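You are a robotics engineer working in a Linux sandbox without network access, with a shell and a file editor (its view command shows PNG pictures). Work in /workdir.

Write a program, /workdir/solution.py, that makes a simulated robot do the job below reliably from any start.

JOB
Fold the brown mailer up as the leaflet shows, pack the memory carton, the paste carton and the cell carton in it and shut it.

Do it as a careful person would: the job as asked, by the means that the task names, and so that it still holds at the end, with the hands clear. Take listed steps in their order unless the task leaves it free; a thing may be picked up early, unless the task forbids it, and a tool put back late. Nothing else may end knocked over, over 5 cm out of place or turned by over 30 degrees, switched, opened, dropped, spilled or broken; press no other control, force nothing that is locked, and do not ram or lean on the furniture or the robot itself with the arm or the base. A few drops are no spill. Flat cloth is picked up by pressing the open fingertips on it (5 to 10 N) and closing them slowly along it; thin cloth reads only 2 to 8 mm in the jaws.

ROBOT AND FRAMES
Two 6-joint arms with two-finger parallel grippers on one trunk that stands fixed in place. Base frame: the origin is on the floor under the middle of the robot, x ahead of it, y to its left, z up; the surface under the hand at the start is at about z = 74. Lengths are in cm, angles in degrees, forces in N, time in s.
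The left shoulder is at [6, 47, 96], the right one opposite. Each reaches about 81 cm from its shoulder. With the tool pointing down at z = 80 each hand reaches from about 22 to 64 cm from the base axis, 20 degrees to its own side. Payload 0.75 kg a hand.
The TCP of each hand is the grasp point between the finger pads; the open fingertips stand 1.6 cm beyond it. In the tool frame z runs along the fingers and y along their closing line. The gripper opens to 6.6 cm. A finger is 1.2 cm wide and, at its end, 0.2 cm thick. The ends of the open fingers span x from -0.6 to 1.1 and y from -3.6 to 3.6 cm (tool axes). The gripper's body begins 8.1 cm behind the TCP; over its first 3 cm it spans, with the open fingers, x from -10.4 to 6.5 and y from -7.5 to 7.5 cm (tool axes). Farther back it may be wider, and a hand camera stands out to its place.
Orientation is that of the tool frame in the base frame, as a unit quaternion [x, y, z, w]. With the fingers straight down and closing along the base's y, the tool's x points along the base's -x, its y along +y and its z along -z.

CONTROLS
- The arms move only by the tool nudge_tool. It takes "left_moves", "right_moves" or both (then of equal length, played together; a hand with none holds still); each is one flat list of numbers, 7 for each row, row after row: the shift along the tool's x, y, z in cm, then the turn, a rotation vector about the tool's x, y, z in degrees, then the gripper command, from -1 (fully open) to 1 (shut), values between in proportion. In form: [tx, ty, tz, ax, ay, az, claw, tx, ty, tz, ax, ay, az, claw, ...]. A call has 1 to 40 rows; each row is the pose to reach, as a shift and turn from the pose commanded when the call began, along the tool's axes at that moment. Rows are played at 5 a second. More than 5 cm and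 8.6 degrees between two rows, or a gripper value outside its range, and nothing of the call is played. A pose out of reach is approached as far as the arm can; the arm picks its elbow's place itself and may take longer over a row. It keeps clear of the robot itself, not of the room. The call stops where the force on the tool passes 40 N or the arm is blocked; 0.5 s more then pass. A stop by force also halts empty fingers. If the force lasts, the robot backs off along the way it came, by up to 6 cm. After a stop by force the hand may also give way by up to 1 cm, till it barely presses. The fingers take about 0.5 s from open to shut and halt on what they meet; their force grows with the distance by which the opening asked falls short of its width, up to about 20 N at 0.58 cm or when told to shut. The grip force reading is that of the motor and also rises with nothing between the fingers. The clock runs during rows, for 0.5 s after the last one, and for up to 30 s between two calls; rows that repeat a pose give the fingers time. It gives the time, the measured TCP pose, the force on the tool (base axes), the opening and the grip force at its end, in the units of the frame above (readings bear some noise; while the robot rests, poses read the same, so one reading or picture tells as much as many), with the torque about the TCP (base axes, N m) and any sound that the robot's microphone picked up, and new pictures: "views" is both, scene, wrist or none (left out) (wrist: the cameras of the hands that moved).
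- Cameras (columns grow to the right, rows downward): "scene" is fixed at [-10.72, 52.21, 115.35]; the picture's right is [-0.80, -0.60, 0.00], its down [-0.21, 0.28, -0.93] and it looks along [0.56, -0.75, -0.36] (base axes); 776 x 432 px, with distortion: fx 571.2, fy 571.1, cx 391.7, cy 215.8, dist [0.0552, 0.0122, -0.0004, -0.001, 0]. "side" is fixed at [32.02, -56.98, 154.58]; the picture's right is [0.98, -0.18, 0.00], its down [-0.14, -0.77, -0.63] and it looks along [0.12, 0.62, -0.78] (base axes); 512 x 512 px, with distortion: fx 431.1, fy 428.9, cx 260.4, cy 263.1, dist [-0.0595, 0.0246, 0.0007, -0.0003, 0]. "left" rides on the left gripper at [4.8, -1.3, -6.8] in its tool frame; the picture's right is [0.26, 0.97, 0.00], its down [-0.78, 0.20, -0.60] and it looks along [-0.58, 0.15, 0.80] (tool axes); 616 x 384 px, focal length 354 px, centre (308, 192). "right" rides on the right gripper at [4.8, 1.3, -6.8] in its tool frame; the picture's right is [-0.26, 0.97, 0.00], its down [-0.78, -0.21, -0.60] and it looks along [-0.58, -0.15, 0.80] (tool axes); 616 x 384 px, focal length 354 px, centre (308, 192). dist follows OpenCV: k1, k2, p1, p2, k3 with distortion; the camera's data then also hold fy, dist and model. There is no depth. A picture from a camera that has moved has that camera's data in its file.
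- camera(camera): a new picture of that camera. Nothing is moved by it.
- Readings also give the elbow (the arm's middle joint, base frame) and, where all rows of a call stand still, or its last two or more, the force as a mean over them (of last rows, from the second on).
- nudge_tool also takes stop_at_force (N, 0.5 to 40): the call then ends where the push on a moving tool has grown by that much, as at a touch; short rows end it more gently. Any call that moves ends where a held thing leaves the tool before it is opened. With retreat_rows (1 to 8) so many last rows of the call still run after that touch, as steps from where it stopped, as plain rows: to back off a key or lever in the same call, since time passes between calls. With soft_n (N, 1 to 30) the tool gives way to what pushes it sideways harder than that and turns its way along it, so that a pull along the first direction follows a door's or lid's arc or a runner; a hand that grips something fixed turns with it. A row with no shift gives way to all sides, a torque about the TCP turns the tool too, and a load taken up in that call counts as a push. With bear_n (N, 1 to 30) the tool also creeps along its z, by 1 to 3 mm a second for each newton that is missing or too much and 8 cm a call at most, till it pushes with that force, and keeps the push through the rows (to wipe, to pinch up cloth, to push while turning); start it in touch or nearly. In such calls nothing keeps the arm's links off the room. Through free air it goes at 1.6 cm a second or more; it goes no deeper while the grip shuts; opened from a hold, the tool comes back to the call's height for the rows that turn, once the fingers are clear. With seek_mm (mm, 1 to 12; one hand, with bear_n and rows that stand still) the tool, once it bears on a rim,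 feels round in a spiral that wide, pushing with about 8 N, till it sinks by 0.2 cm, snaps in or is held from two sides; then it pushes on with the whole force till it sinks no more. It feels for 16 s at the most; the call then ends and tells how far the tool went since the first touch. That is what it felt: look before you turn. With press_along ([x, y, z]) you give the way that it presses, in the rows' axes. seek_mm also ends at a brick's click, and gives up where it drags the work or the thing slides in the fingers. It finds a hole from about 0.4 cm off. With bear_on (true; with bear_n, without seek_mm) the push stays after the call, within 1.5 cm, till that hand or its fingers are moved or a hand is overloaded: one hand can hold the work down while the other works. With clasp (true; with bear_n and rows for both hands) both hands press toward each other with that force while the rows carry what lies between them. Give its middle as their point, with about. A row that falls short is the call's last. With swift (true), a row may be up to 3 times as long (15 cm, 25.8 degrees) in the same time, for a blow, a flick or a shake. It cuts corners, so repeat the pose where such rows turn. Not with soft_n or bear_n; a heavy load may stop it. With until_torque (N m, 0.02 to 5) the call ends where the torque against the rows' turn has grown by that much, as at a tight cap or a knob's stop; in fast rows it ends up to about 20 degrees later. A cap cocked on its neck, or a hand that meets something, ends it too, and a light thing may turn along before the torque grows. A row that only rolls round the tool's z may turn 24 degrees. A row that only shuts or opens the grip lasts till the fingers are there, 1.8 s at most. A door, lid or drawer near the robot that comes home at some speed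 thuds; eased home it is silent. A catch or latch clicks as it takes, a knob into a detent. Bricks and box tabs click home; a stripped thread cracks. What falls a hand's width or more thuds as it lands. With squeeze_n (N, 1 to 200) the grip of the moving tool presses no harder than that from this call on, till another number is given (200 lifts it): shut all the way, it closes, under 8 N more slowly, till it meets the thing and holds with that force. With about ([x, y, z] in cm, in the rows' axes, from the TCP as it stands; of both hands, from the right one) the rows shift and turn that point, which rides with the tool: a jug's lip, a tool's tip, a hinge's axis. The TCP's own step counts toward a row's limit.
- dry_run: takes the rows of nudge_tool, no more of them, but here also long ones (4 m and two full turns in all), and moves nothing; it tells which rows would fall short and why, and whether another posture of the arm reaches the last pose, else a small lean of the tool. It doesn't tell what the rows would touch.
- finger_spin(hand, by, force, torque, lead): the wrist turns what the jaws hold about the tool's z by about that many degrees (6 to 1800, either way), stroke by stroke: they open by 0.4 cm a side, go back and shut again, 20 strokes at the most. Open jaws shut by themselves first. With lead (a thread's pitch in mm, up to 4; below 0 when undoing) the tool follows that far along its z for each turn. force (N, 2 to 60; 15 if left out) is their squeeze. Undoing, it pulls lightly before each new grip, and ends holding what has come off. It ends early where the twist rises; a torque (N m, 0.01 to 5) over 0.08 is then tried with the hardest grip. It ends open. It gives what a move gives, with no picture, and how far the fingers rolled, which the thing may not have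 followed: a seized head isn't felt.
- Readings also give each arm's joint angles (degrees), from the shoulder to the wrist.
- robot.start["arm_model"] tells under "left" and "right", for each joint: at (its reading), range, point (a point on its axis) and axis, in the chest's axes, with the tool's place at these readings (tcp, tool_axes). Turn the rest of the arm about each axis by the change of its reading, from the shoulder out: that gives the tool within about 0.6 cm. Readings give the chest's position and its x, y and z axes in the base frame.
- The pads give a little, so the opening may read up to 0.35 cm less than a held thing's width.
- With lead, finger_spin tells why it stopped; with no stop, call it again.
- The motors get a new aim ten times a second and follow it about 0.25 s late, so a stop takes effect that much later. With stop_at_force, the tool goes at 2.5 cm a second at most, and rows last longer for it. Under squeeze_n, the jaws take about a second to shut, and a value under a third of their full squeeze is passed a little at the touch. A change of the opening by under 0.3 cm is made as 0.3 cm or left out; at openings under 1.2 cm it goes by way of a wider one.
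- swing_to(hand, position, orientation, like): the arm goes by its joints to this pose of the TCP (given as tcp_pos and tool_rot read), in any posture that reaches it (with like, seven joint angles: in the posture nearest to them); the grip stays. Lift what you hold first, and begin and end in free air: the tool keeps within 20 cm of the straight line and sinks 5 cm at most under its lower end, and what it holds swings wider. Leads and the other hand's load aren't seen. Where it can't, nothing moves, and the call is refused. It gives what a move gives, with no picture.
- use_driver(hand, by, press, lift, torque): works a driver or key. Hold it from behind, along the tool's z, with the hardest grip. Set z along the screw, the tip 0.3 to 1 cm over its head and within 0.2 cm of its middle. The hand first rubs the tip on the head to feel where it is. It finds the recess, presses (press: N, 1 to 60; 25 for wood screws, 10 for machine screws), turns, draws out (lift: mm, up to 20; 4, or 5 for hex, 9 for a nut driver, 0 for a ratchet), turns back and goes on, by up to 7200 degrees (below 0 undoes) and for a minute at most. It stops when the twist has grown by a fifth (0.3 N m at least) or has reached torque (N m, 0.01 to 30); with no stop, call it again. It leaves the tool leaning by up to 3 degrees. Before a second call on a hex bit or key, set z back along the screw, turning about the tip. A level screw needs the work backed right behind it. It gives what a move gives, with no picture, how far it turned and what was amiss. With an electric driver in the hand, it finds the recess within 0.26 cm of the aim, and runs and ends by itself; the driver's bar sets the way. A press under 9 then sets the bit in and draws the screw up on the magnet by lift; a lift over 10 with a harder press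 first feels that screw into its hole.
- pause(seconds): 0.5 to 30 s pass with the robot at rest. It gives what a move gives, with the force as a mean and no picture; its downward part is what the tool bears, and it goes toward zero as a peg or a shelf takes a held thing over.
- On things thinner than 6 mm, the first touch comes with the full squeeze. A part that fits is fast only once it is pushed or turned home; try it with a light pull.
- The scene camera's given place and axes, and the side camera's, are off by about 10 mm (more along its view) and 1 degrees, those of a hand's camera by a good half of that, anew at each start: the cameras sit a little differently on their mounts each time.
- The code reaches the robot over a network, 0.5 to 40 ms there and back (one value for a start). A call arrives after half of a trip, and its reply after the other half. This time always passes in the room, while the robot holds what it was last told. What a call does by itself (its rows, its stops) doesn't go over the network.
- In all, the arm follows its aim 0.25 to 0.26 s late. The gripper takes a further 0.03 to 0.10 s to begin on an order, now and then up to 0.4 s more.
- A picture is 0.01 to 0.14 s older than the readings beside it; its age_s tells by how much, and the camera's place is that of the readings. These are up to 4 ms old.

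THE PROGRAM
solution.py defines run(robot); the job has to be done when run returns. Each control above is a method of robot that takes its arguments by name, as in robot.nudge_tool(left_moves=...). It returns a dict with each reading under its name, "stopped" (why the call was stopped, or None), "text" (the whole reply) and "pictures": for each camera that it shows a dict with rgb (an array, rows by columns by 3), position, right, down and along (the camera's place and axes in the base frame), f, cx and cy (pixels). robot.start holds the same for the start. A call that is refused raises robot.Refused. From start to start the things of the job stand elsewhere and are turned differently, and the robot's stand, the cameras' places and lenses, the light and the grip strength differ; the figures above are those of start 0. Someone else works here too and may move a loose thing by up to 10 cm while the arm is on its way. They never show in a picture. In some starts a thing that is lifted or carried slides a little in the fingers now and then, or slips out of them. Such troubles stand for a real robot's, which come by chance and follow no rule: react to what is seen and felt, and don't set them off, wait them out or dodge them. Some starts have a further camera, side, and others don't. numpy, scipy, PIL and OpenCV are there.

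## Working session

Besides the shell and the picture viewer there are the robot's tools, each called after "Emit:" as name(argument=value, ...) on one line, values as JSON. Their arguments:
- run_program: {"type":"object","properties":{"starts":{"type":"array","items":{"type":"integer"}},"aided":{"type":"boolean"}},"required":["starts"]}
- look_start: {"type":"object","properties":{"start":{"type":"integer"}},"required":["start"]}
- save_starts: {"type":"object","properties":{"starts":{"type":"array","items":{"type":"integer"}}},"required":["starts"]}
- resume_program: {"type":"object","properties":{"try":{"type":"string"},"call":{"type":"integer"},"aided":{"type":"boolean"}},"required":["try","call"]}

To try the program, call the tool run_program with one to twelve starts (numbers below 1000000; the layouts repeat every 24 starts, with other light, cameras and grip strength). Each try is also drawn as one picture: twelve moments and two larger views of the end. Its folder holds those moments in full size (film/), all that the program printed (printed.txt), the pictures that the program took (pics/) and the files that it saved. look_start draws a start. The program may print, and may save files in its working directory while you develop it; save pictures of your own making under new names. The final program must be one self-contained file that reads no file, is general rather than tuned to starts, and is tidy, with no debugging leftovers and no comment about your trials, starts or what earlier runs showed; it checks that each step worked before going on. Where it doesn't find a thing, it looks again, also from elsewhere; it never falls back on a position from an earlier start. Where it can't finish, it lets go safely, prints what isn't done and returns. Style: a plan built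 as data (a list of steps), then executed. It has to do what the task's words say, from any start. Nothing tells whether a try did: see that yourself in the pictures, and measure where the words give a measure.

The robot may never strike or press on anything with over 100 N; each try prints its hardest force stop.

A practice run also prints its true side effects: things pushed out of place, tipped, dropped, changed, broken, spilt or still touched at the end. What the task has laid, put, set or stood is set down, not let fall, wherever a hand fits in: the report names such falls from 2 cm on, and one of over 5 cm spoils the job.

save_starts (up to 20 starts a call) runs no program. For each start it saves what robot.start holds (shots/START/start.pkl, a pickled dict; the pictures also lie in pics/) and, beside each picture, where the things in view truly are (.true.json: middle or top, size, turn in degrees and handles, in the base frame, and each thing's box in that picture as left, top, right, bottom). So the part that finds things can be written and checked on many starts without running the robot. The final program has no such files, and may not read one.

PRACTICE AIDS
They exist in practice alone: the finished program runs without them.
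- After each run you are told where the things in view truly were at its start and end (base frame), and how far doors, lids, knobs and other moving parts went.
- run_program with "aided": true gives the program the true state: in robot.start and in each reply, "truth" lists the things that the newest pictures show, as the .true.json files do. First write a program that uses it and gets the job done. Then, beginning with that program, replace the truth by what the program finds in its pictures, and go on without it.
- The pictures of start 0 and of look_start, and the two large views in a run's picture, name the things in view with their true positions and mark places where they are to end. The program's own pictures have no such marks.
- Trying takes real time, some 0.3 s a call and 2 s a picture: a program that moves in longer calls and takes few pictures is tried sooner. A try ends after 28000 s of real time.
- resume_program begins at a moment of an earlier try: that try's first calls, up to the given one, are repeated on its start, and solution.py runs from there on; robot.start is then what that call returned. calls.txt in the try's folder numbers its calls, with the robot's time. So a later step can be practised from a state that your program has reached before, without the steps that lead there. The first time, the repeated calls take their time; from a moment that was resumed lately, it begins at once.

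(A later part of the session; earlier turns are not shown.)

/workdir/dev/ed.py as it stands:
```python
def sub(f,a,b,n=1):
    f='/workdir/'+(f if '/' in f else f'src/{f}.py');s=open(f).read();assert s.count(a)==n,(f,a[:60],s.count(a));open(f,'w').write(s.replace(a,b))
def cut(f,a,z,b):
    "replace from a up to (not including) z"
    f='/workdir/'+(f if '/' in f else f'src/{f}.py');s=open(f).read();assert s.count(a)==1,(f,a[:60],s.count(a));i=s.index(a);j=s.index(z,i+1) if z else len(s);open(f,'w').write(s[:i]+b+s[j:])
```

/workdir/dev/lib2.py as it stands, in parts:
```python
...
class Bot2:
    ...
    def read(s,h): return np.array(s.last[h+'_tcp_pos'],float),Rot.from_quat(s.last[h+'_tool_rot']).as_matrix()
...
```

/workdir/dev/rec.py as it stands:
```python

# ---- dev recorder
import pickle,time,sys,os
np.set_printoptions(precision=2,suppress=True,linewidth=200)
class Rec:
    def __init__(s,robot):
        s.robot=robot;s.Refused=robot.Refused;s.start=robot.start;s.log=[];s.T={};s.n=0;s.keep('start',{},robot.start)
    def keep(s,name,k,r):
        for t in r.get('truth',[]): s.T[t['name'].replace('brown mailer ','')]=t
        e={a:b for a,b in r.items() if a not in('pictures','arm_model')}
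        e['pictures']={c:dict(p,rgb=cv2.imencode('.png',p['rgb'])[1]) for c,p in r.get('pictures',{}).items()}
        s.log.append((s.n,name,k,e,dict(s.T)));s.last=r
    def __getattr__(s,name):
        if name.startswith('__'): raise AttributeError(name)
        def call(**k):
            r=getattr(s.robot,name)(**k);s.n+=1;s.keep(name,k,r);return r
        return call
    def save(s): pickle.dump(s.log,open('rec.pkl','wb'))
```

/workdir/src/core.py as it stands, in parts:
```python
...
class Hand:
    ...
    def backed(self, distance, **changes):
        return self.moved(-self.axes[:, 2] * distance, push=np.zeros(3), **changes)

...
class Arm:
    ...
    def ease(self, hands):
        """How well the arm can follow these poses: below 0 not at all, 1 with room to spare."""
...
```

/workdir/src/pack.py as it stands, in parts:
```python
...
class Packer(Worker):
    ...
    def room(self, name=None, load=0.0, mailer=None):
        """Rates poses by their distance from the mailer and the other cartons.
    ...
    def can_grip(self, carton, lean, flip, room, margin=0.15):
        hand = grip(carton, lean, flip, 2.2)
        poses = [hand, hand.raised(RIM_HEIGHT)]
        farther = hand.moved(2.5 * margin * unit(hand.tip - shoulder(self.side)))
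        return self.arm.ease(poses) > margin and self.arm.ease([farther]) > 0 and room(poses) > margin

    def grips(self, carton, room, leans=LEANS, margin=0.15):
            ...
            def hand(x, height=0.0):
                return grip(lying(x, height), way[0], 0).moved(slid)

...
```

```bash
cd /workdir && python3 - <<'EOF'
exec(open('/workdir/dev/ed.py').read())
sub('pack','''        return self.arm.ease(poses) > margin and self.arm.ease([farther]) > 0 and room(poses) > margin
''','''        return self.arm.ease(poses) > margin and self.arm.ease([farther, hand.backed(3)]) > 0 and room(poses) > margin
''')
EOF
export OMP_NUM_THREADS=1; (timeout 575 python3 dev/sim.py r107 r101 r103 r106 r111 r116 r96 r97 r99 r3 r9 r22 r7 r21 2>&1 | cut -c1-330)
```

```text
r107 [ 40. -10.] 860s 331c 209p cpu28 rcarry:m(15,0)>[29,-44,180] lcarry:p(15,180)>[26,3,63] lcarry:c(45,0)>[62,6,318] rpack:m(15,0) rpack:p(12,180) lcarry:c(35,0)>[36,6,258] rpack:c(15,180) 
r101 [ 41. -10.] 909s 362c 209p cpu26 lslide:m30>[54,14,72] lslide:c30>[46,10,86] lcarry:m(15,180)>[56,15,92] lcarry:p(15,0)>[28,9,97] lcarry:c(15,0)>[41,8,86] rcarry:c(25,0)>[28,-34,86] lcarry:m(15,180)>[38,8,212] rpack:m(15,180) rpack:p(15,0) rpack:c(15,0) 
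r103 [ 35.5 -13. ] 861s 323c 213p cpu24 rcarry:m(15,0)>[29,-51,147] rcarry:p(15,180)>[68,-36,213] rcarry:c(15,0)>[60,-45,52] rpack:m(15,0) rpack:p(15,180) rpack:c(15,0) 
r106 [ 41. -10.] 973s 398c 219p cpu35 lslide:m30>[53,15,62] lslide:p30>[44,12,288] lcarry:m(15,180)>[56,15,82] lcarry:p(15,0)>[40,6,288] rcarry:p(25,180)>[68,-28,228] lcarry:c(25,180)>[65,16,171] lcarry:m(15,180)>[36,8,82] rpack:m(15,0) rcarry:p(25,180)>[66,-28,228] rpack:p(15,180) lcarry:c(25,180)>[38,8,211] rpack:c(15,180) 
r111 [ 41. -10.] 847s 326c 209p cpu30 rslide:m30>[48,-4,-12] rcarry:m(15,0)>[59,-48,-12] rcarry:p(15,0)>[32,-50,163] rcarry:c(15,0)>[42,-52,145] rpack:m(15,0) rpack:p(15,0) rpack:c(15,0) 
r116 [ 41. -10.] 871s 338c 198p cpu23 lcarry:m(15,0)>[42,22,9] lcarry:c(15,180)>[54,9,107] lcarry:m(15,0)>[35,9,29] rpack:m(15,0) lcarry:p(45,0)>[40,6,371] rpack:p(15,0) lcarry:c(15,180)>[40,8,207] rpack:c(15,180) 
r96 [ 37.5 -11. ] 914s 359c 213p cpu28 lslide:c30>[48,3,0] lcarry:m(15,180)>[54,12,81] lcarry:p(15,0)>[30,10,-71] rcarry:p(15,180)>[64,-27,-111] rcarry:c(45,0)>[54,-34,0] [lift_wall carton right 0.3] [fold_ear carton right 0.0] lcarry:m(15,180)>[38,8,81] rpack:m(15,0) rpack:p(15,180) rpack:c(15,0) 
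r97 [ 41. -10.] 884s 353c 202p cpu23 lslide:p30>[44,14,94] lslide:c30>[56,14,89] lcarry:m(15,0)>[35,9,107] rcarry:m(25,0)>[36,-42,167] lcarry:p(15,0)>[38,8,34] rcarry:p(15,0)>[56,-38,-46] [fold_ear carton right 0.0] rpack:m(15,0) rpack:p(15,0) lcarry:c(15,180)>[38,8,209] rpack:c(15,180) 
r99 [ 38.5 -11. ] 934s 382c 229p cpu26 lslide:p30>[53,14,225] lcarry:m(15,180)>[30,21,11] lcarry:p(15,0)>[54,14,265] lcarry:c(15,0)>[46,21,183] lcarry:m(15,180)>[29,12,91] rpack:m(15,0) lcarry:p(15,0)>[38,8,385] rpack:p(15,0) lcarry:c(15,0)>[38,9,223] rpack:c(15,180) 
r3 [ 38.5 -11. ] 931s 382c 229p cpu26 lslide:p30>[53,14,46] lcarry:m(15,0)>[35,22,171] lcarry:p(15,180)>[54,14,86] lcarry:c(15,0)>[46,21,183] lcarry:m(15,0)>[29,12,91] rpack:m(15,0) lcarry:p(15,180)>[38,8,206] rpack:p(15,180) lcarry:c(15,0)>[38,9,223] rpack:c(15,180) 
r9 [ 41. -10.] 843s 327c 202p cpu23 rcarry:m(8,180)>[30,-42,128] lcarry:p(15,180)>[28,9,79] lcarry:c(15,180)>[54,10,88] [fold_ear carton left 0.5] [fold_ear carton right 0.6] rpack:m(15,0) rpack:p(15,0) lcarry:c(15,180)>[40,8,208] rpack:c(15,180) 
r22 [ 41. -10.] 924s 356c 218p cpu30 lcarry:m(25,180)>[47,0,188] rcarry:m(15,180)>[64,-40,248] lcarry:p(15,180)>[42,4,188] rcarry:p(25,180)>[36,-46,148] rpack:m(15,180) rpack:p(15,0) lcarry:c(15,0)>[38,8,81] rpack:c(15,0) 
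r7 [ 35.5 -14. ] 861s 323c 213p cpu24 rcarry:m(15,180)>[29,-51,326] rcarry:p(15,0)>[68,-36,34] rcarry:c(15,0)>[60,-45,52] rpack:m(15,180) rpack:p(15,0) rpack:c(15,0) 
r21 [ 36.5 -11. ] 898s 341c 215p cpu26 rcarry:m(15,180)>[26,-46,-53] lcarry:p(35,180)>[59,4,161] rcarry:c(45,0)>[60,-42,23] rpack:m(15,180) lcarry:p(35,180)>[36,6,201] rpack:p(15,180) rpack:c(15,0) 
```

```bash
cd /workdir && export OMP_NUM_THREADS=1; (timeout 575 python3 dev/sim.py r15 r0 r20 2 4 6 8 12 14 16 17 18 19 23 2>&1 | cut -c1-330)
```

```text
r15 [ 41. -10.] 855s 327c 209p cpu32 rslide:m30>[48,-4,167] rcarry:m(15,180)>[59,-48,167] rcarry:p(15,0)>[32,-50,163] rcarry:c(15,0)>[42,-52,144] rpack:m(15,0) rpack:p(15,0) rpack:c(15,0) 
r0 [ 37.5 -10. ] 945s 374c 215p cpu35 lslide:c30>[48,3,1] lcarry:m(15,180)>[54,12,81] lcarry:p(15,0)>[30,10,269] rcarry:p(15,180)>[64,-26,249] lcarry:c(25,0)>[64,16,-39] lcarry:m(15,180)>[38,8,81] rpack:m(15,0) rpack:p(15,180) lcarry:c(25,0)>[38,9,-99] rpack:c(15,180) 
r20 [ 41. -10.] 854s 337c 198p cpu26 lcarry:m(15,0)>[42,22,189] lcarry:c(15,180)>[54,9,106] lcarry:m(15,0)>[35,9,209] rpack:m(15,180) lcarry:p(45,180)>[40,6,191] rpack:p(15,180) lcarry:c(15,180)>[38,8,206] rpack:c(15,180) 
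2 [ 41. -10.] 879s 339c 198p cpu27 lcarry:m(15,0)>[56,15,0] rcarry:p(15,0)>[66,-30,44] lcarry:c(35,180)>[66,15,165] [fold_ear carton left 0.3] lcarry:m(15,0)>[38,8,80] rpack:m(15,0) rpack:p(15,0) lcarry:c(35,180)>[38,8,205] rpack:c(15,180) 
4 [ 41. -10.] 863s 331c 198p cpu25 rslide:c40>[53,-6,69] lcarry:m(15,180)>[54,14,95] lcarry:p(15,180)>[28,9,92] rcarry:c(15,0)>[62,-39,69] [fold_ear carton left 0.7] lcarry:m(15,180)>[38,8,215] rpack:m(15,180) rpack:p(15,0) rpack:c(15,0) 
6 [ 37.5 -10. ] 895s 360c 213p cpu24 lcarry:m(15,0)>[40,22,157] lcarry:c(15,180)>[54,16,95] lcarry:m(15,0)>[32,10,97] rpack:m(15,0) lslide:p30>[41,9,21] lcarry:p(15,0)>[38,8,21] rpack:p(15,0) lcarry:c(15,180)>[40,8,215] rpack:c(15,180) 
8 [ 39. -10.] 894s 347c 211p cpu29 lcarry:m(15,0)>[38,22,6] lcarry:p(15,180)>[54,16,103] lcarry:m(15,0)>[32,10,46] rpack:m(15,0) lcarry:p(15,180)>[38,8,43] rpack:p(15,0) lcarry:c(25,0)>[38,8,-103] rpack:c(15,180) 
12 [ 41. -10.] 888s 353c 200p cpu27 lcarry:m(15,0)>[38,8,93] rcarry:m(15,0)>[56,-40,153] lcarry:p(35,180)>[58,8,172] lcarry:c(15,180)>[54,15,76] [fold_ear carton right 0.2] rpack:m(15,0) lcarry:p(-30,0)>[38,8,212] rpack:p(15,180) lcarry:c(15,180)>[40,8,216] rpack:c(15,180) 
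14 [ 41. -10.] 915s 350c 200p cpu28 lslide:m30>[53,10,24] lcarry:m(15,0)>[56,10,4] rcarry:p(25,0)>[68,-28,52] rcarry:c(45,0)>[56,-40,24] lcarry:m(15,0)>[38,8,24] rpack:m(15,0) rcarry:p(25,0)>[66,-30,52] rpack:p(15,0) rpack:c(15,0) 
16 [ 41. -10.] 859s 336c 210p cpu25 lcarry:p(15,0)>[29,20,77] [fold_ear carton left 0.1] lcarry:m(15,0)>[35,9,94] rpack:m(15,0) lcarry:p(15,0)>[29,12,97] rpack:p(15,0) lcarry:c(15,180)>[40,8,214] rpack:c(15,180) 
17 [ 41. -10.] 870s 326c 196p cpu28 lcarry:m(15,180)>[59,16,186] lcarry:p(15,180)>[28,10,87] rcarry:c(15,0)>[56,-38,45] [fold_ear carton right 0.5] lcarry:m(15,180)>[38,8,206] rpack:m(15,180) rpack:p(15,0) rpack:c(15,0) 
18 [ 38.5 -11. ] 919s 346c 229p cpu40 rslide:c30>[52,-9,105] rcarry:m(15,0)>[65,-32,65] rcarry:p(25,0)>[59,-44,70] rcarry:c(15,0)>[68,-42,25] rpack:m(15,0) rpack:p(15,0) rpack:c(15,0) 
19 [ 37. -12.] 936s 367c 231p cpu44 lcarry:m(15,180)>[56,9,116] lcarry:p(15,0)>[59,18,3] rcarry:c(15,0)>[59,-42,48] lcarry:m(15,180)>[38,8,76] rpack:m(15,0) lcarry:p(15,0)>[38,8,23] rpack:p(15,0) rpack:c(15,0) 
23 [ 35.5 -10. ] 877s 338c 215p cpu49 rcarry:m(15,180)>[59,-36,90] lcarry:p(25,180)>[59,8,169] rcarry:c(25,0)>[65,-44,56] rpack:m(15,0) lcarry:p(25,180)>[38,6,189] rpack:p(15,180) rpack:c(15,0) 
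```

```bash
cd /workdir && cat dev/x.sh && cat /tmp/u.py && ls runs | tail -15 && wc -l src/* solution.py
```

```text
#!/bin/bash
# x.sh [job.py ...]: solution = src/* (+ recorder + jobs)
cd /workdir; cat src/{core,model,sight,bench,layout,fold,pack,plan}.py > solution.py
if [ -n "$1" ]; then cat dev/rec.py "$@" >> solution.py; fi
import ast,re,collections
s=open('/workdir/solution.py').read();t=ast.parse(s)
names=collections.Counter(re.findall(r'[A-Za-z_]\w*',s))
for n in ast.walk(t):
    if isinstance(n,(ast.FunctionDef,ast.ClassDef)) and names[n.name]<2: print('unused def',n.name)
    if isinstance(n,ast.Name) and isinstance(n.ctx,ast.Store) and names[n.id]<2: print('unused name',n.id)
    if isinstance(n,ast.Attribute) and isinstance(n.ctx,ast.Store) and names[n.attr]<2: print('unused attr',n.attr)
    if isinstance(n,ast.alias) and names[n.asname or n.name]<2: print('unused import',n.name)
    if isinstance(n,ast.FunctionDef):
        body=' '.join(ast.unparse(b) for b in n.body)
        for a in n.args.args:
            if a.arg!='self' and not re.search(r'\b'+a.arg+r'\b',body): print('unused arg',n.name,a.arg)
for i,l in enumerate(s.split('\n')):
    if len(l)>120: print(i+1,len(l))
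print(len(s.split('\n')))
077_start234
077_start237
078_start227
078_start237
078_start240
078_start245
078_start250
078_start251
078_start255
078_start261
079_start227
080_start227
081_start227
082_start227
083_start227
   216 src/bench.py
   458 src/core.py
   469 src/fold.py
   193 src/layout.py
   169 src/model.py
   295 src/pack.py
   201 src/plan.py
   277 src/sight.py
  2278 solution.py
  4556 total
```

```bash
cd /workdir && diff -ru /tmp/src_077 src | head -500
```

```text
diff -ru /tmp/src_077/bench.py src/bench.py
--- /tmp/src_077/bench.py	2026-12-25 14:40:34.344339063 +0000
+++ src/bench.py	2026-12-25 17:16:55.778775435 +0000
@@ -5,6 +5,9 @@
 # Where the mailer's floor lies best for both arms.
 WORK = vec(41, -10, 0)
 
+# Where else the box can be packed, if it stands in the way of fetching a carton.
+SPARE_PLACES = (vec(41, -18, 0), vec(41, -24, 0), vec(36, -10, 0), vec(41, -5, 0))
+
 # Poses of a left hand about that place: its tip and its aim.
 SURVEY = (((-2, 23, 24), (0, 5, 180)), ((-5, 25, 24), (180, 20, 180)), ((-2, 17, 15), (-90, 28, 180)),
           ((-4, 15, 14), (-100, 36, 150)), ((-2, 21, 19), (-90, 10, 90)), ((4, 21, 22), (-80, 25, 25)))
@@ -38,9 +41,10 @@
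         self.mailer = Mailer(WORK)
         self.cartons = {name: Carton(name, WORK) for name in CARTONS}
         self.table = self.tables = self.flat_place = self.holder = None
+        self.packing_place, self.spare_places = WORK, list(SPARE_PLACES)
         self.clutter = np.zeros(CELLS.shape[:2], bool)
         self.gauges, self.blanks, self.outcomes, self.viewpoints = [], [], [{}], list(VIEWPOINTS)
-        self.locked, self.laid, self.lost, self.barred = set(), set(), set(), set()
+        self.locked, self.seated, self.laid, self.lost, self.barred = set(), set(), set(), set(), set()
 
     @property
     def folds(self):
@@ -199,10 +203,12 @@
         mailer.folds["lid"] = min(mailer.folds["lid"], 92)
         return agreement(sightings), share(sightings), mailer.folded({})
 
-    def lock(self, side):
-        self.locked.add(side)
-        self.outcomes = [{}]
-        self.folds.update({crease: 90.0 for crease in CREASES if self.fixed(crease) or crease == "back wall"})
+    def listen(self, side):
+        """A click tells that the side wall which is being worked on has locked."""
+        if self.body.clicked:
+            self.locked.add(side)
+            self.body.clicked, self.outcomes = False, [{}]
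+            self.folds.update({crease: 90.0 for crease in CREASES if self.fixed(crease) or crease == "back wall"})
 
     def fixed(self, crease):
         """Whether the crease is part of a side wall that has been locked."""
diff -ru /tmp/src_077/core.py src/core.py
--- /tmp/src_077/core.py	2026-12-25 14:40:34.344158450 +0000
+++ src/core.py	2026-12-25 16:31:40.353951701 +0000
@@ -4,7 +4,7 @@
 from copy import copy
 from dataclasses import dataclass, field, replace
 from functools import partial
-from itertools import product
+from itertools import cycle, product
 from typing import Callable
 
 import cv2
@@ -217,7 +217,7 @@
 
 
 class Arm:
-    """One arm: how its readings differ from the truth, and what it was last told."""
+    """One arm: how its readings differ from its real pose, and what it was last told."""
 
     def __init__(self, side, reading):
         self.side = side
@@ -331,8 +331,7 @@
         self.robot = robot
         self.reply = robot.start
         self.arms = {side: Arm(side, robot.start) for side in SIDES}
-        self.clicks = 0
-        self.carrying = False
+        self.clicked = self.carrying = False
 
     def __getitem__(self, side):
         return self.arms[side]
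@@ -341,7 +340,7 @@
         self.reply = reply
         for arm in self.arms.values():
             arm.take(reply)
-        self.clicks += "click" in reply["text"]
+        self.clicked |= "click" in reply["text"]
 
     def wait(self, seconds):
         self.note(self.robot.pause(seconds=seconds))
diff -ru /tmp/src_077/fold.py src/fold.py
--- /tmp/src_077/fold.py	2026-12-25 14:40:34.344419901 +0000
+++ src/fold.py	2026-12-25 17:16:55.778412302 +0000
@@ -296,15 +296,19 @@
         return self.pose((-0.7, y, max(z, CARD)), axes, np.interp(angle, (125, 170, 195, 225), (0, 6, 6, 4.4)), -1,
                          force * vec(0, -sin(angle), cos(angle)))
 
-    def roll_side(self):
-        """Rolls the side wall up and over the ears, pinches it flat and slides its tab home."""
-        def pinch(lean, y, z, tilt, width, force, shut=True):
-            return self.pose((-0.7, y, z), rot_y(-lean) @ aim(-90, tilt, 180), width, -1, (0, force, 0), shut)
+    def pinch_pose(self, lean, y, z, tilt, width, force=0.0, shut=True):
+        """Jaws round the rolled side wall, given by the fingertip that is inside the box."""
+        return self.pose((-0.7, y, z), rot_y(-lean) @ aim(-90, tilt, 180), width, -1, (0, force, 0), shut)
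+
+    def side_lean(self):
+        return self.choose(lambda lean: [self.pinch_pose(lean, 6, 2.1, -6, 2.9)], (21, 25, 29, 33))[0]
 
-        lean, = self.choose(lambda lean: [pinch(lean, 6, 2.1, -6, 2.9, 0)], (21, 25, 29, 33))
-        pinch, roll = partial(pinch, lean), partial(self.roll_pose, lean)
+    def roll_side(self):
+        """Rolls the side wall up and over the ears, and slides its tab home."""
+        lean = self.side_lean()
+        pinch, roll = partial(self.pinch_pose, lean), partial(self.roll_pose, lean)
         creases = [self.own(name) for name in ("outer wall", "wall top", "inner wall")]
-        start, clicks = vec(*(self.bench.folds[name] for name in creases)), self.body.clicks
+        start = vec(*(self.bench.folds[name] for name in creases))
         under, out = roll(*start, 0, 1.5), self.bench.mailer.axes[:, 1] * SIDES[self.side]
         self.approach(under.moved(5.5 * out).raised(5))
         self.bench.outcomes = [dict(zip(creases, angles)) for angles in (
@@ -314,28 +318,38 @@
                   step=1.5)
         self.move(*(roll(91, top, 12) for top in (45, 60, 75, 85)), step=1.5)
         self.move(*(roll(91, 90, inner) for inner in (20, 32, 45)), step=1)
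+        self.slide_tab(pinch)
+
+    def slide_tab(self, pinch):
+        """Pinches the rolled wall flat; the pads then slide down it and draw its tab into the slot."""
         self.move(pinch(5.4, 2.7, 0, 4, 2, False), pinch(6.3, 2.1, -6, 2.9, 3, False), step=1)
         self.move(pinch(6.6, 2.1, -6, 2.4, 3), dwell=3)
         self.move(pinch(7.6, 2.6, 0, 1.4, 5), pinch(8, 3, 5, 1, 5), turn=3, dwell=3)
-        self.move(pinch(8, 2.6, 0, 1, 0), dwell=1)
-        self.move(pinch(8, 2.6, 0, 1, 0), dwell=3, squeeze=7)
-        self.move(pinch(8, 1.4, 0, 1, 0).pushing(16), step=0.3, dwell=3)
+        self.move(pinch(8, 2.6, 0, 1), dwell=1)
+        self.move(pinch(8, 2.6, 0, 1), dwell=3, squeeze=7)
+        self.move(pinch(8, 1.4, 0, 1).pushing(16), step=0.3, dwell=3)
         loose = self.arm.goal.opened(3)
-        self.move(*[pinch(8, 1.4, 0, 1, 0)] * 2, loose, loose, loose.backed(7), loose.backed(7).raised(4), squeeze=200)
-        if self.body.clicks > clicks:
-            self.bench.lock(self.side)
+        self.move(*[pinch(8, 1.4, 0, 1)] * 2, loose, loose, loose.backed(7), loose.backed(7).raised(4), squeeze=200)
+        self.bench.listen(self.side)
         self.withdraw()
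 
-    def seat_side(self):
-        """Presses on the rolled wall's top till its tab clicks into the slot."""
-        top, clicks = self.pose((0, 8.5, 6.7), rot_y(-21) @ aim(-90, 0, 180)), self.body.clicks
-        self.approach(top.raised(6))
-        self.touch(top, 10)
-        self.move(top.pushing(14), dwell=3)
-        self.move(top.raised(1), top.raised(6))
+    def pinch_side(self):
+        """Takes hold of a rolled wall again whose tab has missed the slot."""
+        pinch = partial(self.pinch_pose, self.side_lean())
+        self.approach(pinch(5.4, 2.7, 0, 4.6, shut=False).backed(7).raised(4))
+        self.move(pinch(5.4, 2.7, 0, 4.6, shut=False).backed(5))
+        self.slide_tab(pinch)
+
+    def press_top(self):
+        """Lays both fingers across the rolled wall and bears on its inner edge, under which the tab is."""
+        top = self.pose((-0.7, 7.1, 6.9), aim(-90, 50, -90), 4)
+        self.approach(top.backed(5).raised(3))
+        self.touch(top, 16)
+        self.body.wait(2)
+        self.move(top.raised(1), top.backed(5).raised(3))
+        self.bench.listen(self.side)
+        self.bench.seated |= self.bench.locked & {self.side}
         self.withdraw()
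-        if self.body.clicks > clicks or self.bench.folds[self.own("outer wall")] > 84:
-            self.bench.lock(self.side)
 
     def fold_wing(self):
         def pose(angle, force=0.0, gap=0.55, radius=4.3):
@@ -405,23 +419,28 @@
             axes = rot_y(-tilt) @ aim(-90, lean, 90)
             return self.pose(spot, axes, depth / cos(lid - tilt) + gap, -1).pushing(force)
 
-        start, tucks = max(self.bench.folds["lid"], 0), np.linspace(self.bench.folds["tuck"] + 5, 118, 5)
+        folds = self.bench.folds
+        start, tucks = max(folds["lid"] + 1.6 * (folds["back wall"] - 90), 0), np.linspace(folds["tuck"] + 5, 118, 5)
         caught = max(start, 25)
-        lean, = self.choose(lambda lean: [corner(lean, start, tucks[0], 0.6, 0).backed(5)], (0, 6, 12, 18))
+        lean, = self.choose(lambda lean: [corner(lean, start, tucks[0], 1.5, 0).backed(5)], (0, 6, 12, 18))
         corner = partial(corner, lean)
-        self.approach(corner(start, tucks[0], 0.6, 0).backed(5))
+        self.approach(corner(start, tucks[0], 1.5, 0).backed(5))
         self.expect({"lid": (90, 78, 62, 45, 28, 10), "tuck": (92, 60)})
-        self.move(corner(start, tucks[0], 0.6, 0).backed(1),
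-                  *(corner(start, tuck, 0.6, force) for tuck, force in zip(tucks, (0, 3, 4, 5, 6))),
+        self.move(corner(start, tucks[0], 1.5, 0).backed(1),
+                  *(corner(start, *stage) for stage in zip(tucks, (1.5, 1.5, 1.4, 1.2, 0.7), (0, 3, 4, 5, 6))),
                   *(corner(lid, 120, 0.4, 6) for lid in np.linspace(start, caught, 4)[1:]), step=1.2)
+        self.feel_depth("the fingers don't go down round the lid's corner")
         self.move(corner(caught, 122, -0.2, 4), squeeze=11, dwell=3)
         self.move(*(corner(lid, 122, -0.2, 4) for lid in np.linspace(caught, 64, 6)[1:]), step=1.5)
         self.move(self.on_lid(68, 4, 15, 4.2), self.on_lid(70, 5, 0, 4.8), self.on_lid(76, 5, 0), squeeze=200, step=1.2)
-        if self.arm.now(self.arm.goal.finger).tip[2] > self.arm.goal.tip[2] + 1.2:
-            raise Failed("the tuck doesn't go down behind the front wall")
+        self.feel_depth("the tuck doesn't go down behind the front wall")
         release(self.bench)
         self.push_lid(80, 12)
 
+    def feel_depth(self, trouble):
+        if self.arm.now(self.arm.goal.finger).tip[2] > self.arm.goal.tip[2] + 1.2:
+            raise Failed(trouble)
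+
     def on_lid(self, lid, force, tilt=8, width=OPEN):
         return self.pose(on_tuck(lid, 0, 6.5 - LID_LENGTH, CARD / 2), rot_y(-tilt) @ aim(-90, 7, 90), width, 1,
                          -force * vec(cos(lid), 0, sin(lid)))
diff -ru /tmp/src_077/pack.py src/pack.py
--- /tmp/src_077/pack.py	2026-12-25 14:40:34.344474617 +0000
+++ src/pack.py	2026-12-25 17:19:05.575330213 +0000
@@ -8,6 +8,7 @@
 LEANS = (15, 8, 0, -10, 25, -20, 35, -30, 45, -40)
 PACKING_LEANS = (15, 12, 18)
 CARRY_HEIGHT, RIM_HEIGHT = 3.2, 9.0
+OPEN_BOX = Mailer(WORK, {crease: 90.0 for crease in CREASES if "wall" in crease or "ear" in crease})
 
 # Ways past the standing lid: places in the mailer's frame, each with a least height.
 DETOURS = [[(-3, 0, 11)], [(-6, 0, 16)]] + [
@@ -17,18 +18,20 @@
 
 def grip(carton, lean, flip, spare=0.0):
     """Jaws across the carton's width, leaning along its length; open by `spare`, or shut."""
-    tip = carton.point(0.6 * cos(flip) * sin(lean) / cos(lean), 0, 0.35)
+    height = max(0.35, 0.2 + 0.6 * abs(sin(lean)))
+    tip = carton.point((0.95 - height) * cos(flip) * sin(lean) / cos(lean), 0, height)
     return Hand(tip, carton.axes @ aim(flip, lean, flip), min(carton.size[1] + spare, OPEN), shut=not spare)
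 
 
 class Packer(Worker):
     """The moves of a hand with a carton."""
 
-    def room(self, name=None, load=0.0):
+    def room(self, name=None, load=0.0, mailer=None):
         """Rates poses by their distance from the mailer and the other cartons.
         The gripper may come low only over the free table."""
-        things = [self.bench.mailer] + [carton for carton in self.bench.cartons.values() if carton.name != name]
-        points = np.vstack([thing.gather("rim")[::2] for thing in things] + [self.bench.mailer.gather("spread")])
+        mailer = mailer or self.bench.mailer
+        things = [mailer] + [carton for carton in self.bench.cartons.values() if carton.name != name]
+        points = np.vstack([thing.gather("rim")[::2] for thing in things] + [mailer.gather("spread")])
         points = points[points[:, 2] > TABLE + 0.6]
 
         def rate(hands):
@@ -43,7 +46,7 @@
         hand = grip(carton, lean, flip, 2.2)
         poses = [hand, hand.raised(RIM_HEIGHT)]
         farther = hand.moved(2.5 * margin * unit(hand.tip - shoulder(self.side)))
-        return self.arm.ease(poses) > margin and self.arm.ease([farther]) > 0 and room(poses) > margin
+        return self.arm.ease(poses) > margin and self.arm.ease([farther, hand.backed(3)]) > 0 and room(poses) > margin
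 
     def grips(self, carton, room, leans=LEANS, margin=0.15):
         ways = (way for way in product(leans, (0, 180)) if (self.side, carton.name, *way) not in self.bench.barred)
@@ -277,3 +280,16 @@
         return move
     return find_carry(bench, packers, carton, bench.table & within_reach(idle[0].side, 68),
                       lambda moved: any(idle[0].grips(moved, room, LEANS[:5], 0.6)))
+
+
+def make_way(bench):
+    """Takes the next place for packing to which the box can be drawn without touching a carton."""
+    cartons = covered(*(carton.gather("corners") for carton in bench.cartons.values()))
+    cartons &= ~grown(footprint(bench.mailer), 1)
+    while bench.spare_places:
+        way = bench.mailer.place[:3], bench.spare_places.pop(0)
+        if not (covered(np.vstack([place + CUBE * (WALL_X, SIDE_Y + 0.5, 0) for place in way])) & cartons).any():
+            bench.packing_place = way[1]
+            bench.barred.clear()
+            return
+    raise Failed("there is no way to fetch a carton")
diff -ru /tmp/src_077/plan.py src/plan.py
--- /tmp/src_077/plan.py	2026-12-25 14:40:34.344526899 +0000
+++ src/plan.py	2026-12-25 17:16:55.779113724 +0000
@@ -33,8 +33,8 @@
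         raise bench.missing("the blank")
 
 
-def make_first(moves):
-    move = next(filter(None, moves), None)
+def make_first(moves, otherwise=None):
+    move = next(filter(None, moves), otherwise)
     if move is None:
         raise Failed("there is no way to move a carton")
     move()
@@ -56,11 +56,16 @@
         area = ~grown(~work_area(bench), 0.5)
         return [name for name, carton in bench.cartons.items() if (footprint(carton) & area).any()]
 
+    def at_hand(room, margin, carton):
+        return any(any(hand.grips(carton, room, margin=margin)) for hand in packers)
+
     def clear_one():
+        """Moves a carton aside; if possible to where the open box will leave room to grip it."""
         area = ~grown(work_area(bench), 0.5)
-        far = [name for name, carton in bench.cartons.items()
-               if not any(any(hand.grips(carton, hand.room(name))) for hand in packers)]
-        make_first(find_move(bench, packers, name, area) for name in far + in_the_way())
+        names = [name for name, carton in bench.cartons.items() if not at_hand(packer.room(name), 0.15, carton)]
+        names += in_the_way()
+        make_first(find_move(bench, packers, name, area, partial(at_hand, packer.room(name, mailer=mailer), margin))
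+                   for mailer, margin in ((OPEN_BOX, 0.7), (bench.mailer, 0.15)) for name in names)
 
     def placed(goal, slack, tries=9):
         """The step that keeps the mailer at the place that `goal` gives."""
@@ -100,7 +105,9 @@
         rolled = Step(f"roll the {side} side wall over", folder.roll_side,
                       lambda: bench.folds[outer] > 80 and bench.folds[f"{side} wall top"] > 50,
                       (lifted, upright, steadied(side)))
-        return Step(f"lock the {side} side wall", folder.seat_side, lambda: side in bench.locked, (rolled,))
+        strokes = cycle((folder.press_top, folder.pinch_side))
+        return Step(f"press the {side} side wall home", lambda: next(strokes)(), lambda: side in bench.seated,
+                    (rolled, steadied(side)), 5)
 
     def unpacked():
         return [name for name in CARTONS if name not in bench.laid or not bench.mailer.holds(bench.cartons[name])]
@@ -126,7 +133,7 @@
 
     return [
         Step("find the things", partial(take_stock, bench), lambda: bench.table is not None),
-        Step("move the cartons out of the way", clear_one, lambda: not (bench.lost or in_the_way()), (in_sight,), 14),
+        Step("move the cartons out of the way", clear_one, lambda: not (bench.lost or in_the_way()), (in_sight,), 18),
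         placed(lambda: bench.flat_place, 1),
         Step("measure up", partial(measure_up, bench), lambda: len(bench.blanks) > 1),
         *ears_bent.values(),
@@ -136,8 +143,9 @@
         Step("raise the front wall", right.sweep_front, folded(("front wall", 74)), (held(left, Folder.press_side),)),
         ear_in("left", "back"), ear_in("left", "front"), ear_in("right", "front"), ear_in("right", "back"),
         side_wall("right"), side_wall("left"),
-        Step("pack the cartons", lambda: make_first(map(packing_move, unpacked())),
-             lambda: not (bench.lost or unpacked()), (hands_off, in_sight, at_box_place), 20),
+        Step("pack the cartons", lambda: make_first(map(packing_move, unpacked()), partial(make_way, bench)),
+             lambda: not (bench.lost or unpacked()),
+             (hands_off, in_sight, placed(lambda: bench.packing_place, 1.2, 4)), 20),
         *(Step(f"bend the {side} wing in", folders[side].fold_wing, folded((f"{side} wing", 88)), (steadied(side),))
           for side in ("right", "left")),
         tuck_bent,
```

```bash
cd /workdir && dev/x.sh && python3 /tmp/u.py && cp solution.py /tmp/solution_084.py && rm -rf /tmp/src_084 && cp -r src /tmp/src_084 && python3 -c "import ast;ast.parse(open('solution.py').read())" && cat src/plan.py
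```

```text
unused def __getitem__
unused def __call__
2279


# ---------------------------------------------------------------- the plan

@dataclass
class Step:
    """`act` is tried till `done` holds; the steps that it needs are seen to before each try."""
    what: str
    act: Callable
    done: Callable
    needs: tuple = ()
    tries: int = 3
    vital: bool = True


def take_stock(bench):
    """Finds the blank and the cartons, learns the robot's errors from them and chooses where to work."""
    views = bench.survey()
    bench.find_mounts(views)
    search(bench.mailer, views, np.arange(24, 68, 2), np.arange(-48, 20, 2), np.arange(0, 360, 10))
    if not bench.calibrate(views, (6, 5, 4, 3, 2, 1.5, 1, 0.7, 0.5, 0.4)):
        raise bench.missing("the blank")
    for name in CARTONS:
        if not bench.find_carton(name, views):
            raise bench.missing(f"the {name} carton")
    bench.table, bench.tables = bare_tables(views, bench.mailer, bench.cartons.values())
    bench.flat_place, bench.clutter = flat_place(bench), hindrance(bench) > 0


def measure_up(bench):
    """Learns the robot's errors anew at the place where it will fold."""
    if not bench.calibrate(bench.survey(), (2, 1.5, 1, 0.7, 0.5, 0.4)):
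        raise bench.missing("the blank")


def make_first(moves, otherwise=None):
    move = next(filter(None, moves), otherwise)
    if move is None:
        raise Failed("there is no way to move a carton")
    move()


def make_plan(bench):
    folders = {side: Folder(bench, side) for side in SIDES}
    packers = [Packer(bench, side) for side in ("right", "left")]
    left, right, packer = folders["left"], folders["right"], packers[0]

    def folded(*marks):
        """Whether any of the creases, given with an angle each, has passed it."""
        return lambda: any(bench.folds[name] > angle for name, angle in marks)

    hands_off = Step("let go of the mailer", partial(release, bench), lambda: not bench.holder)
    in_sight = Step("look for a carton", lambda: packer.seek(min(bench.lost)), lambda: not bench.lost)

    def in_the_way():
        area = ~grown(~work_area(bench), 0.5)
        return [name for name, carton in bench.cartons.items() if (footprint(carton) & area).any()]

    def at_hand(room, margin, carton):
        return any(any(hand.grips(carton, room, margin=margin)) for hand in packers)

    def clear_one():
        """Moves a carton aside; if possible to where the open box will leave room to grip it."""
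        area = ~grown(work_area(bench), 0.5)
        names = [name for name, carton in bench.cartons.items() if not at_hand(packer.room(name), 0.15, carton)]
        names += in_the_way()
        make_first(find_move(bench, packers, name, area, partial(at_hand, packer.room(name, mailer=mailer), margin))
                   for mailer, margin in ((OPEN_BOX, 0.7), (bench.mailer, 0.15)) for name in names)

    def placed(goal, slack, tries=9):
        """The step that keeps the mailer at the place that `goal` gives."""
        def act():
            if bench.folds["front wall"] < 60:
                steer(bench, goal())
            else:
                folders["left" if bench.mailer.place[1] > WORK[1] + 3 else "right"].drag_box(goal())

        return Step("bring the mailer to its place", act, lambda: near(bench.mailer.place, goal(), slack),
                    (hands_off,), tries)

    at_flat_place, at_box_place = placed(lambda: bench.flat_place, 1.8), placed(lambda: WORK, 1.2, 4)

    def held(folder, way, needs=(at_box_place,)):
        return Step("hold the mailer", partial(folder.hold, way), lambda: bench.holder == (folder, way), needs)

    def steadied(side):
        return held(folders[OTHER[side]], Folder.pinch_wall)

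    ears_bent = {end: Step(f"bend up the {end} ear", partial(right.scoop_ear, end),
                           folded((f"right {end} ear", 10), (f"{end} wall", 17)), (hands_off, at_flat_place), 6)
                 for end in ENDS}
    walls_lifted = {end: Step(f"lift the {end} wall", partial(right.lift_wall, end), folded((f"{end} wall", 17)),
                              (ears_bent[end], held(left, Folder.press_floor, (at_flat_place,))))
                    for end in ENDS}

    def ear_in(side, end):
        return Step(f"fold the {side} {end} ear in", partial(folders[side].fold_ear, end),
                    folded((f"{side} {end} ear", 76), (f"{side} outer wall", 15)), (steadied(side),))

    def side_wall(side):
        folder, outer = folders[side], f"{side} outer wall"
        lifted = Step(f"lift the {side} side", folder.lift_side, folded((outer, 18)), (steadied(side),))
        upright = Step("set the back wall upright", partial(folder.sweep_back, 92, 3),
                       folded(("back wall", 82)), (steadied(side),), tries=1, vital=False)
        rolled = Step(f"roll the {side} side wall over", folder.roll_side,
                      lambda: bench.folds[outer] > 80 and bench.folds[f"{side} wall top"] > 50,
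                      (lifted, upright, steadied(side)))
        strokes = cycle((folder.press_top, folder.pinch_side))
        return Step(f"press the {side} side wall home", lambda: next(strokes)(), lambda: side in bench.seated,
                    (rolled, steadied(side)), 5)

    def unpacked():
        return [name for name in CARTONS if name not in bench.laid or not bench.mailer.holds(bench.cartons[name])]

    def packing_move(name):
        """The move that packs a carton or brings it nearer to the packing hand, if there is one.
        One that has slipped into the box is laid anew if the fingers fit round it."""
        grips = partial(packer.grips, room=packer.room(name), leans=PACKING_LEANS)
        for way in grips(bench.cartons[name]):
            return partial(packer.pack, name, way)
        if bench.mailer.holds(bench.cartons[name]):
            return partial(bench.laid.add, name)
        return find_move(bench, packers, name, within_reach("right", 68), lambda moved: any(grips(moved, margin=0.5)))

    side_held = held(left, Folder.press_side, (at_flat_place,))
    overhung = folded(("tuck", 20), ("lid", 30))
    rim_held = held(left, Folder.press_rim, (replace(at_box_place, done=lambda: overhung() or at_box_place.done()),))
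    lid_up = Step("lift the lid back", right.lift_lid, lambda: bench.folds["lid"] < 30, (rim_held,))
    tuck_bent = Step("bend the tuck", right.fold_tuck, folded(("tuck", 40)), (lid_up, rim_held))

    def tuck_in():
        return bench.folds["lid"] > (58 if bench.folds["tuck"] > 85 else 72)

    return [
        Step("find the things", partial(take_stock, bench), lambda: bench.table is not None),
        Step("move the cartons out of the way", clear_one, lambda: not (bench.lost or in_the_way()), (in_sight,), 18),
        placed(lambda: bench.flat_place, 1),
        Step("measure up", partial(measure_up, bench), lambda: len(bench.blanks) > 1),
        *ears_bent.values(),
        *walls_lifted.values(),
        Step("raise the back wall", right.sweep_back, folded(("back wall", 70)), (side_held,)),
        at_box_place,
        Step("raise the front wall", right.sweep_front, folded(("front wall", 74)), (held(left, Folder.press_side),)),
        ear_in("left", "back"), ear_in("left", "front"), ear_in("right", "front"), ear_in("right", "back"),
        side_wall("right"), side_wall("left"),
        Step("pack the cartons", lambda: make_first(map(packing_move, unpacked()), partial(make_way, bench)),
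             lambda: not (bench.lost or unpacked()),
             (hands_off, in_sight, placed(lambda: bench.packing_place, 1.2, 4)), 20),
        *(Step(f"bend the {side} wing in", folders[side].fold_wing, folded((f"{side} wing", 88)), (steadied(side),))
          for side in ("right", "left")),
        tuck_bent,
        Step("shut the lid", right.shut_lid, tuck_in, (lid_up, tuck_bent, rim_held)),
        Step("press the lid home", right.press_lid, folded(("lid", 84))),
    ]


def recover(bench):
    """Lets go of everything and looks at what there is. The hand that holds the mailer
    goes last; else the one goes first that is farther over on the other's side."""
    holding, bench.holder = bench.holder and bench.holder[0].side, None
    hands = [Packer(bench, side) for side in SIDES]
    hands.sort(key=lambda hand: (hand.side == holding, SIDES[hand.side] * (hand.arm.goal.tip[1] - WORK[1])))
    for hand in hands:
        with suppress(Failed):
            hand.loosen()
        for _ in range(3):
            with suppress(Failed):
                hand.escape()
                break
    if bench.table is not None:
        with suppress(Failed):
            bench.seek_mailer()


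def achieve(bench, step):
    """Does a step and what it needs. False if it can't be done."""
    for attempt in range(step.tries + 1):
        try:
            if step.done():
                return True
            if attempt == step.tries:
                break
            if not all(achieve(bench, need) for need in step.needs):
                return False
            if not step.done():
                step.act()
        except (Failed, ValueError) as trouble:
            print(f"Trouble with '{step.what}': {trouble}.")
            recover(bench)
    return not step.vital


def run(robot):
    bench = Bench(robot)
    plan = make_plan(bench)
    for index, step in enumerate(plan):
        if not achieve(bench, step):
            recover(bench)
            print("Not done:", "; ".join(later.what for later in plan[index:]))
            return
    print("The mailer is folded, packed and shut.")
```

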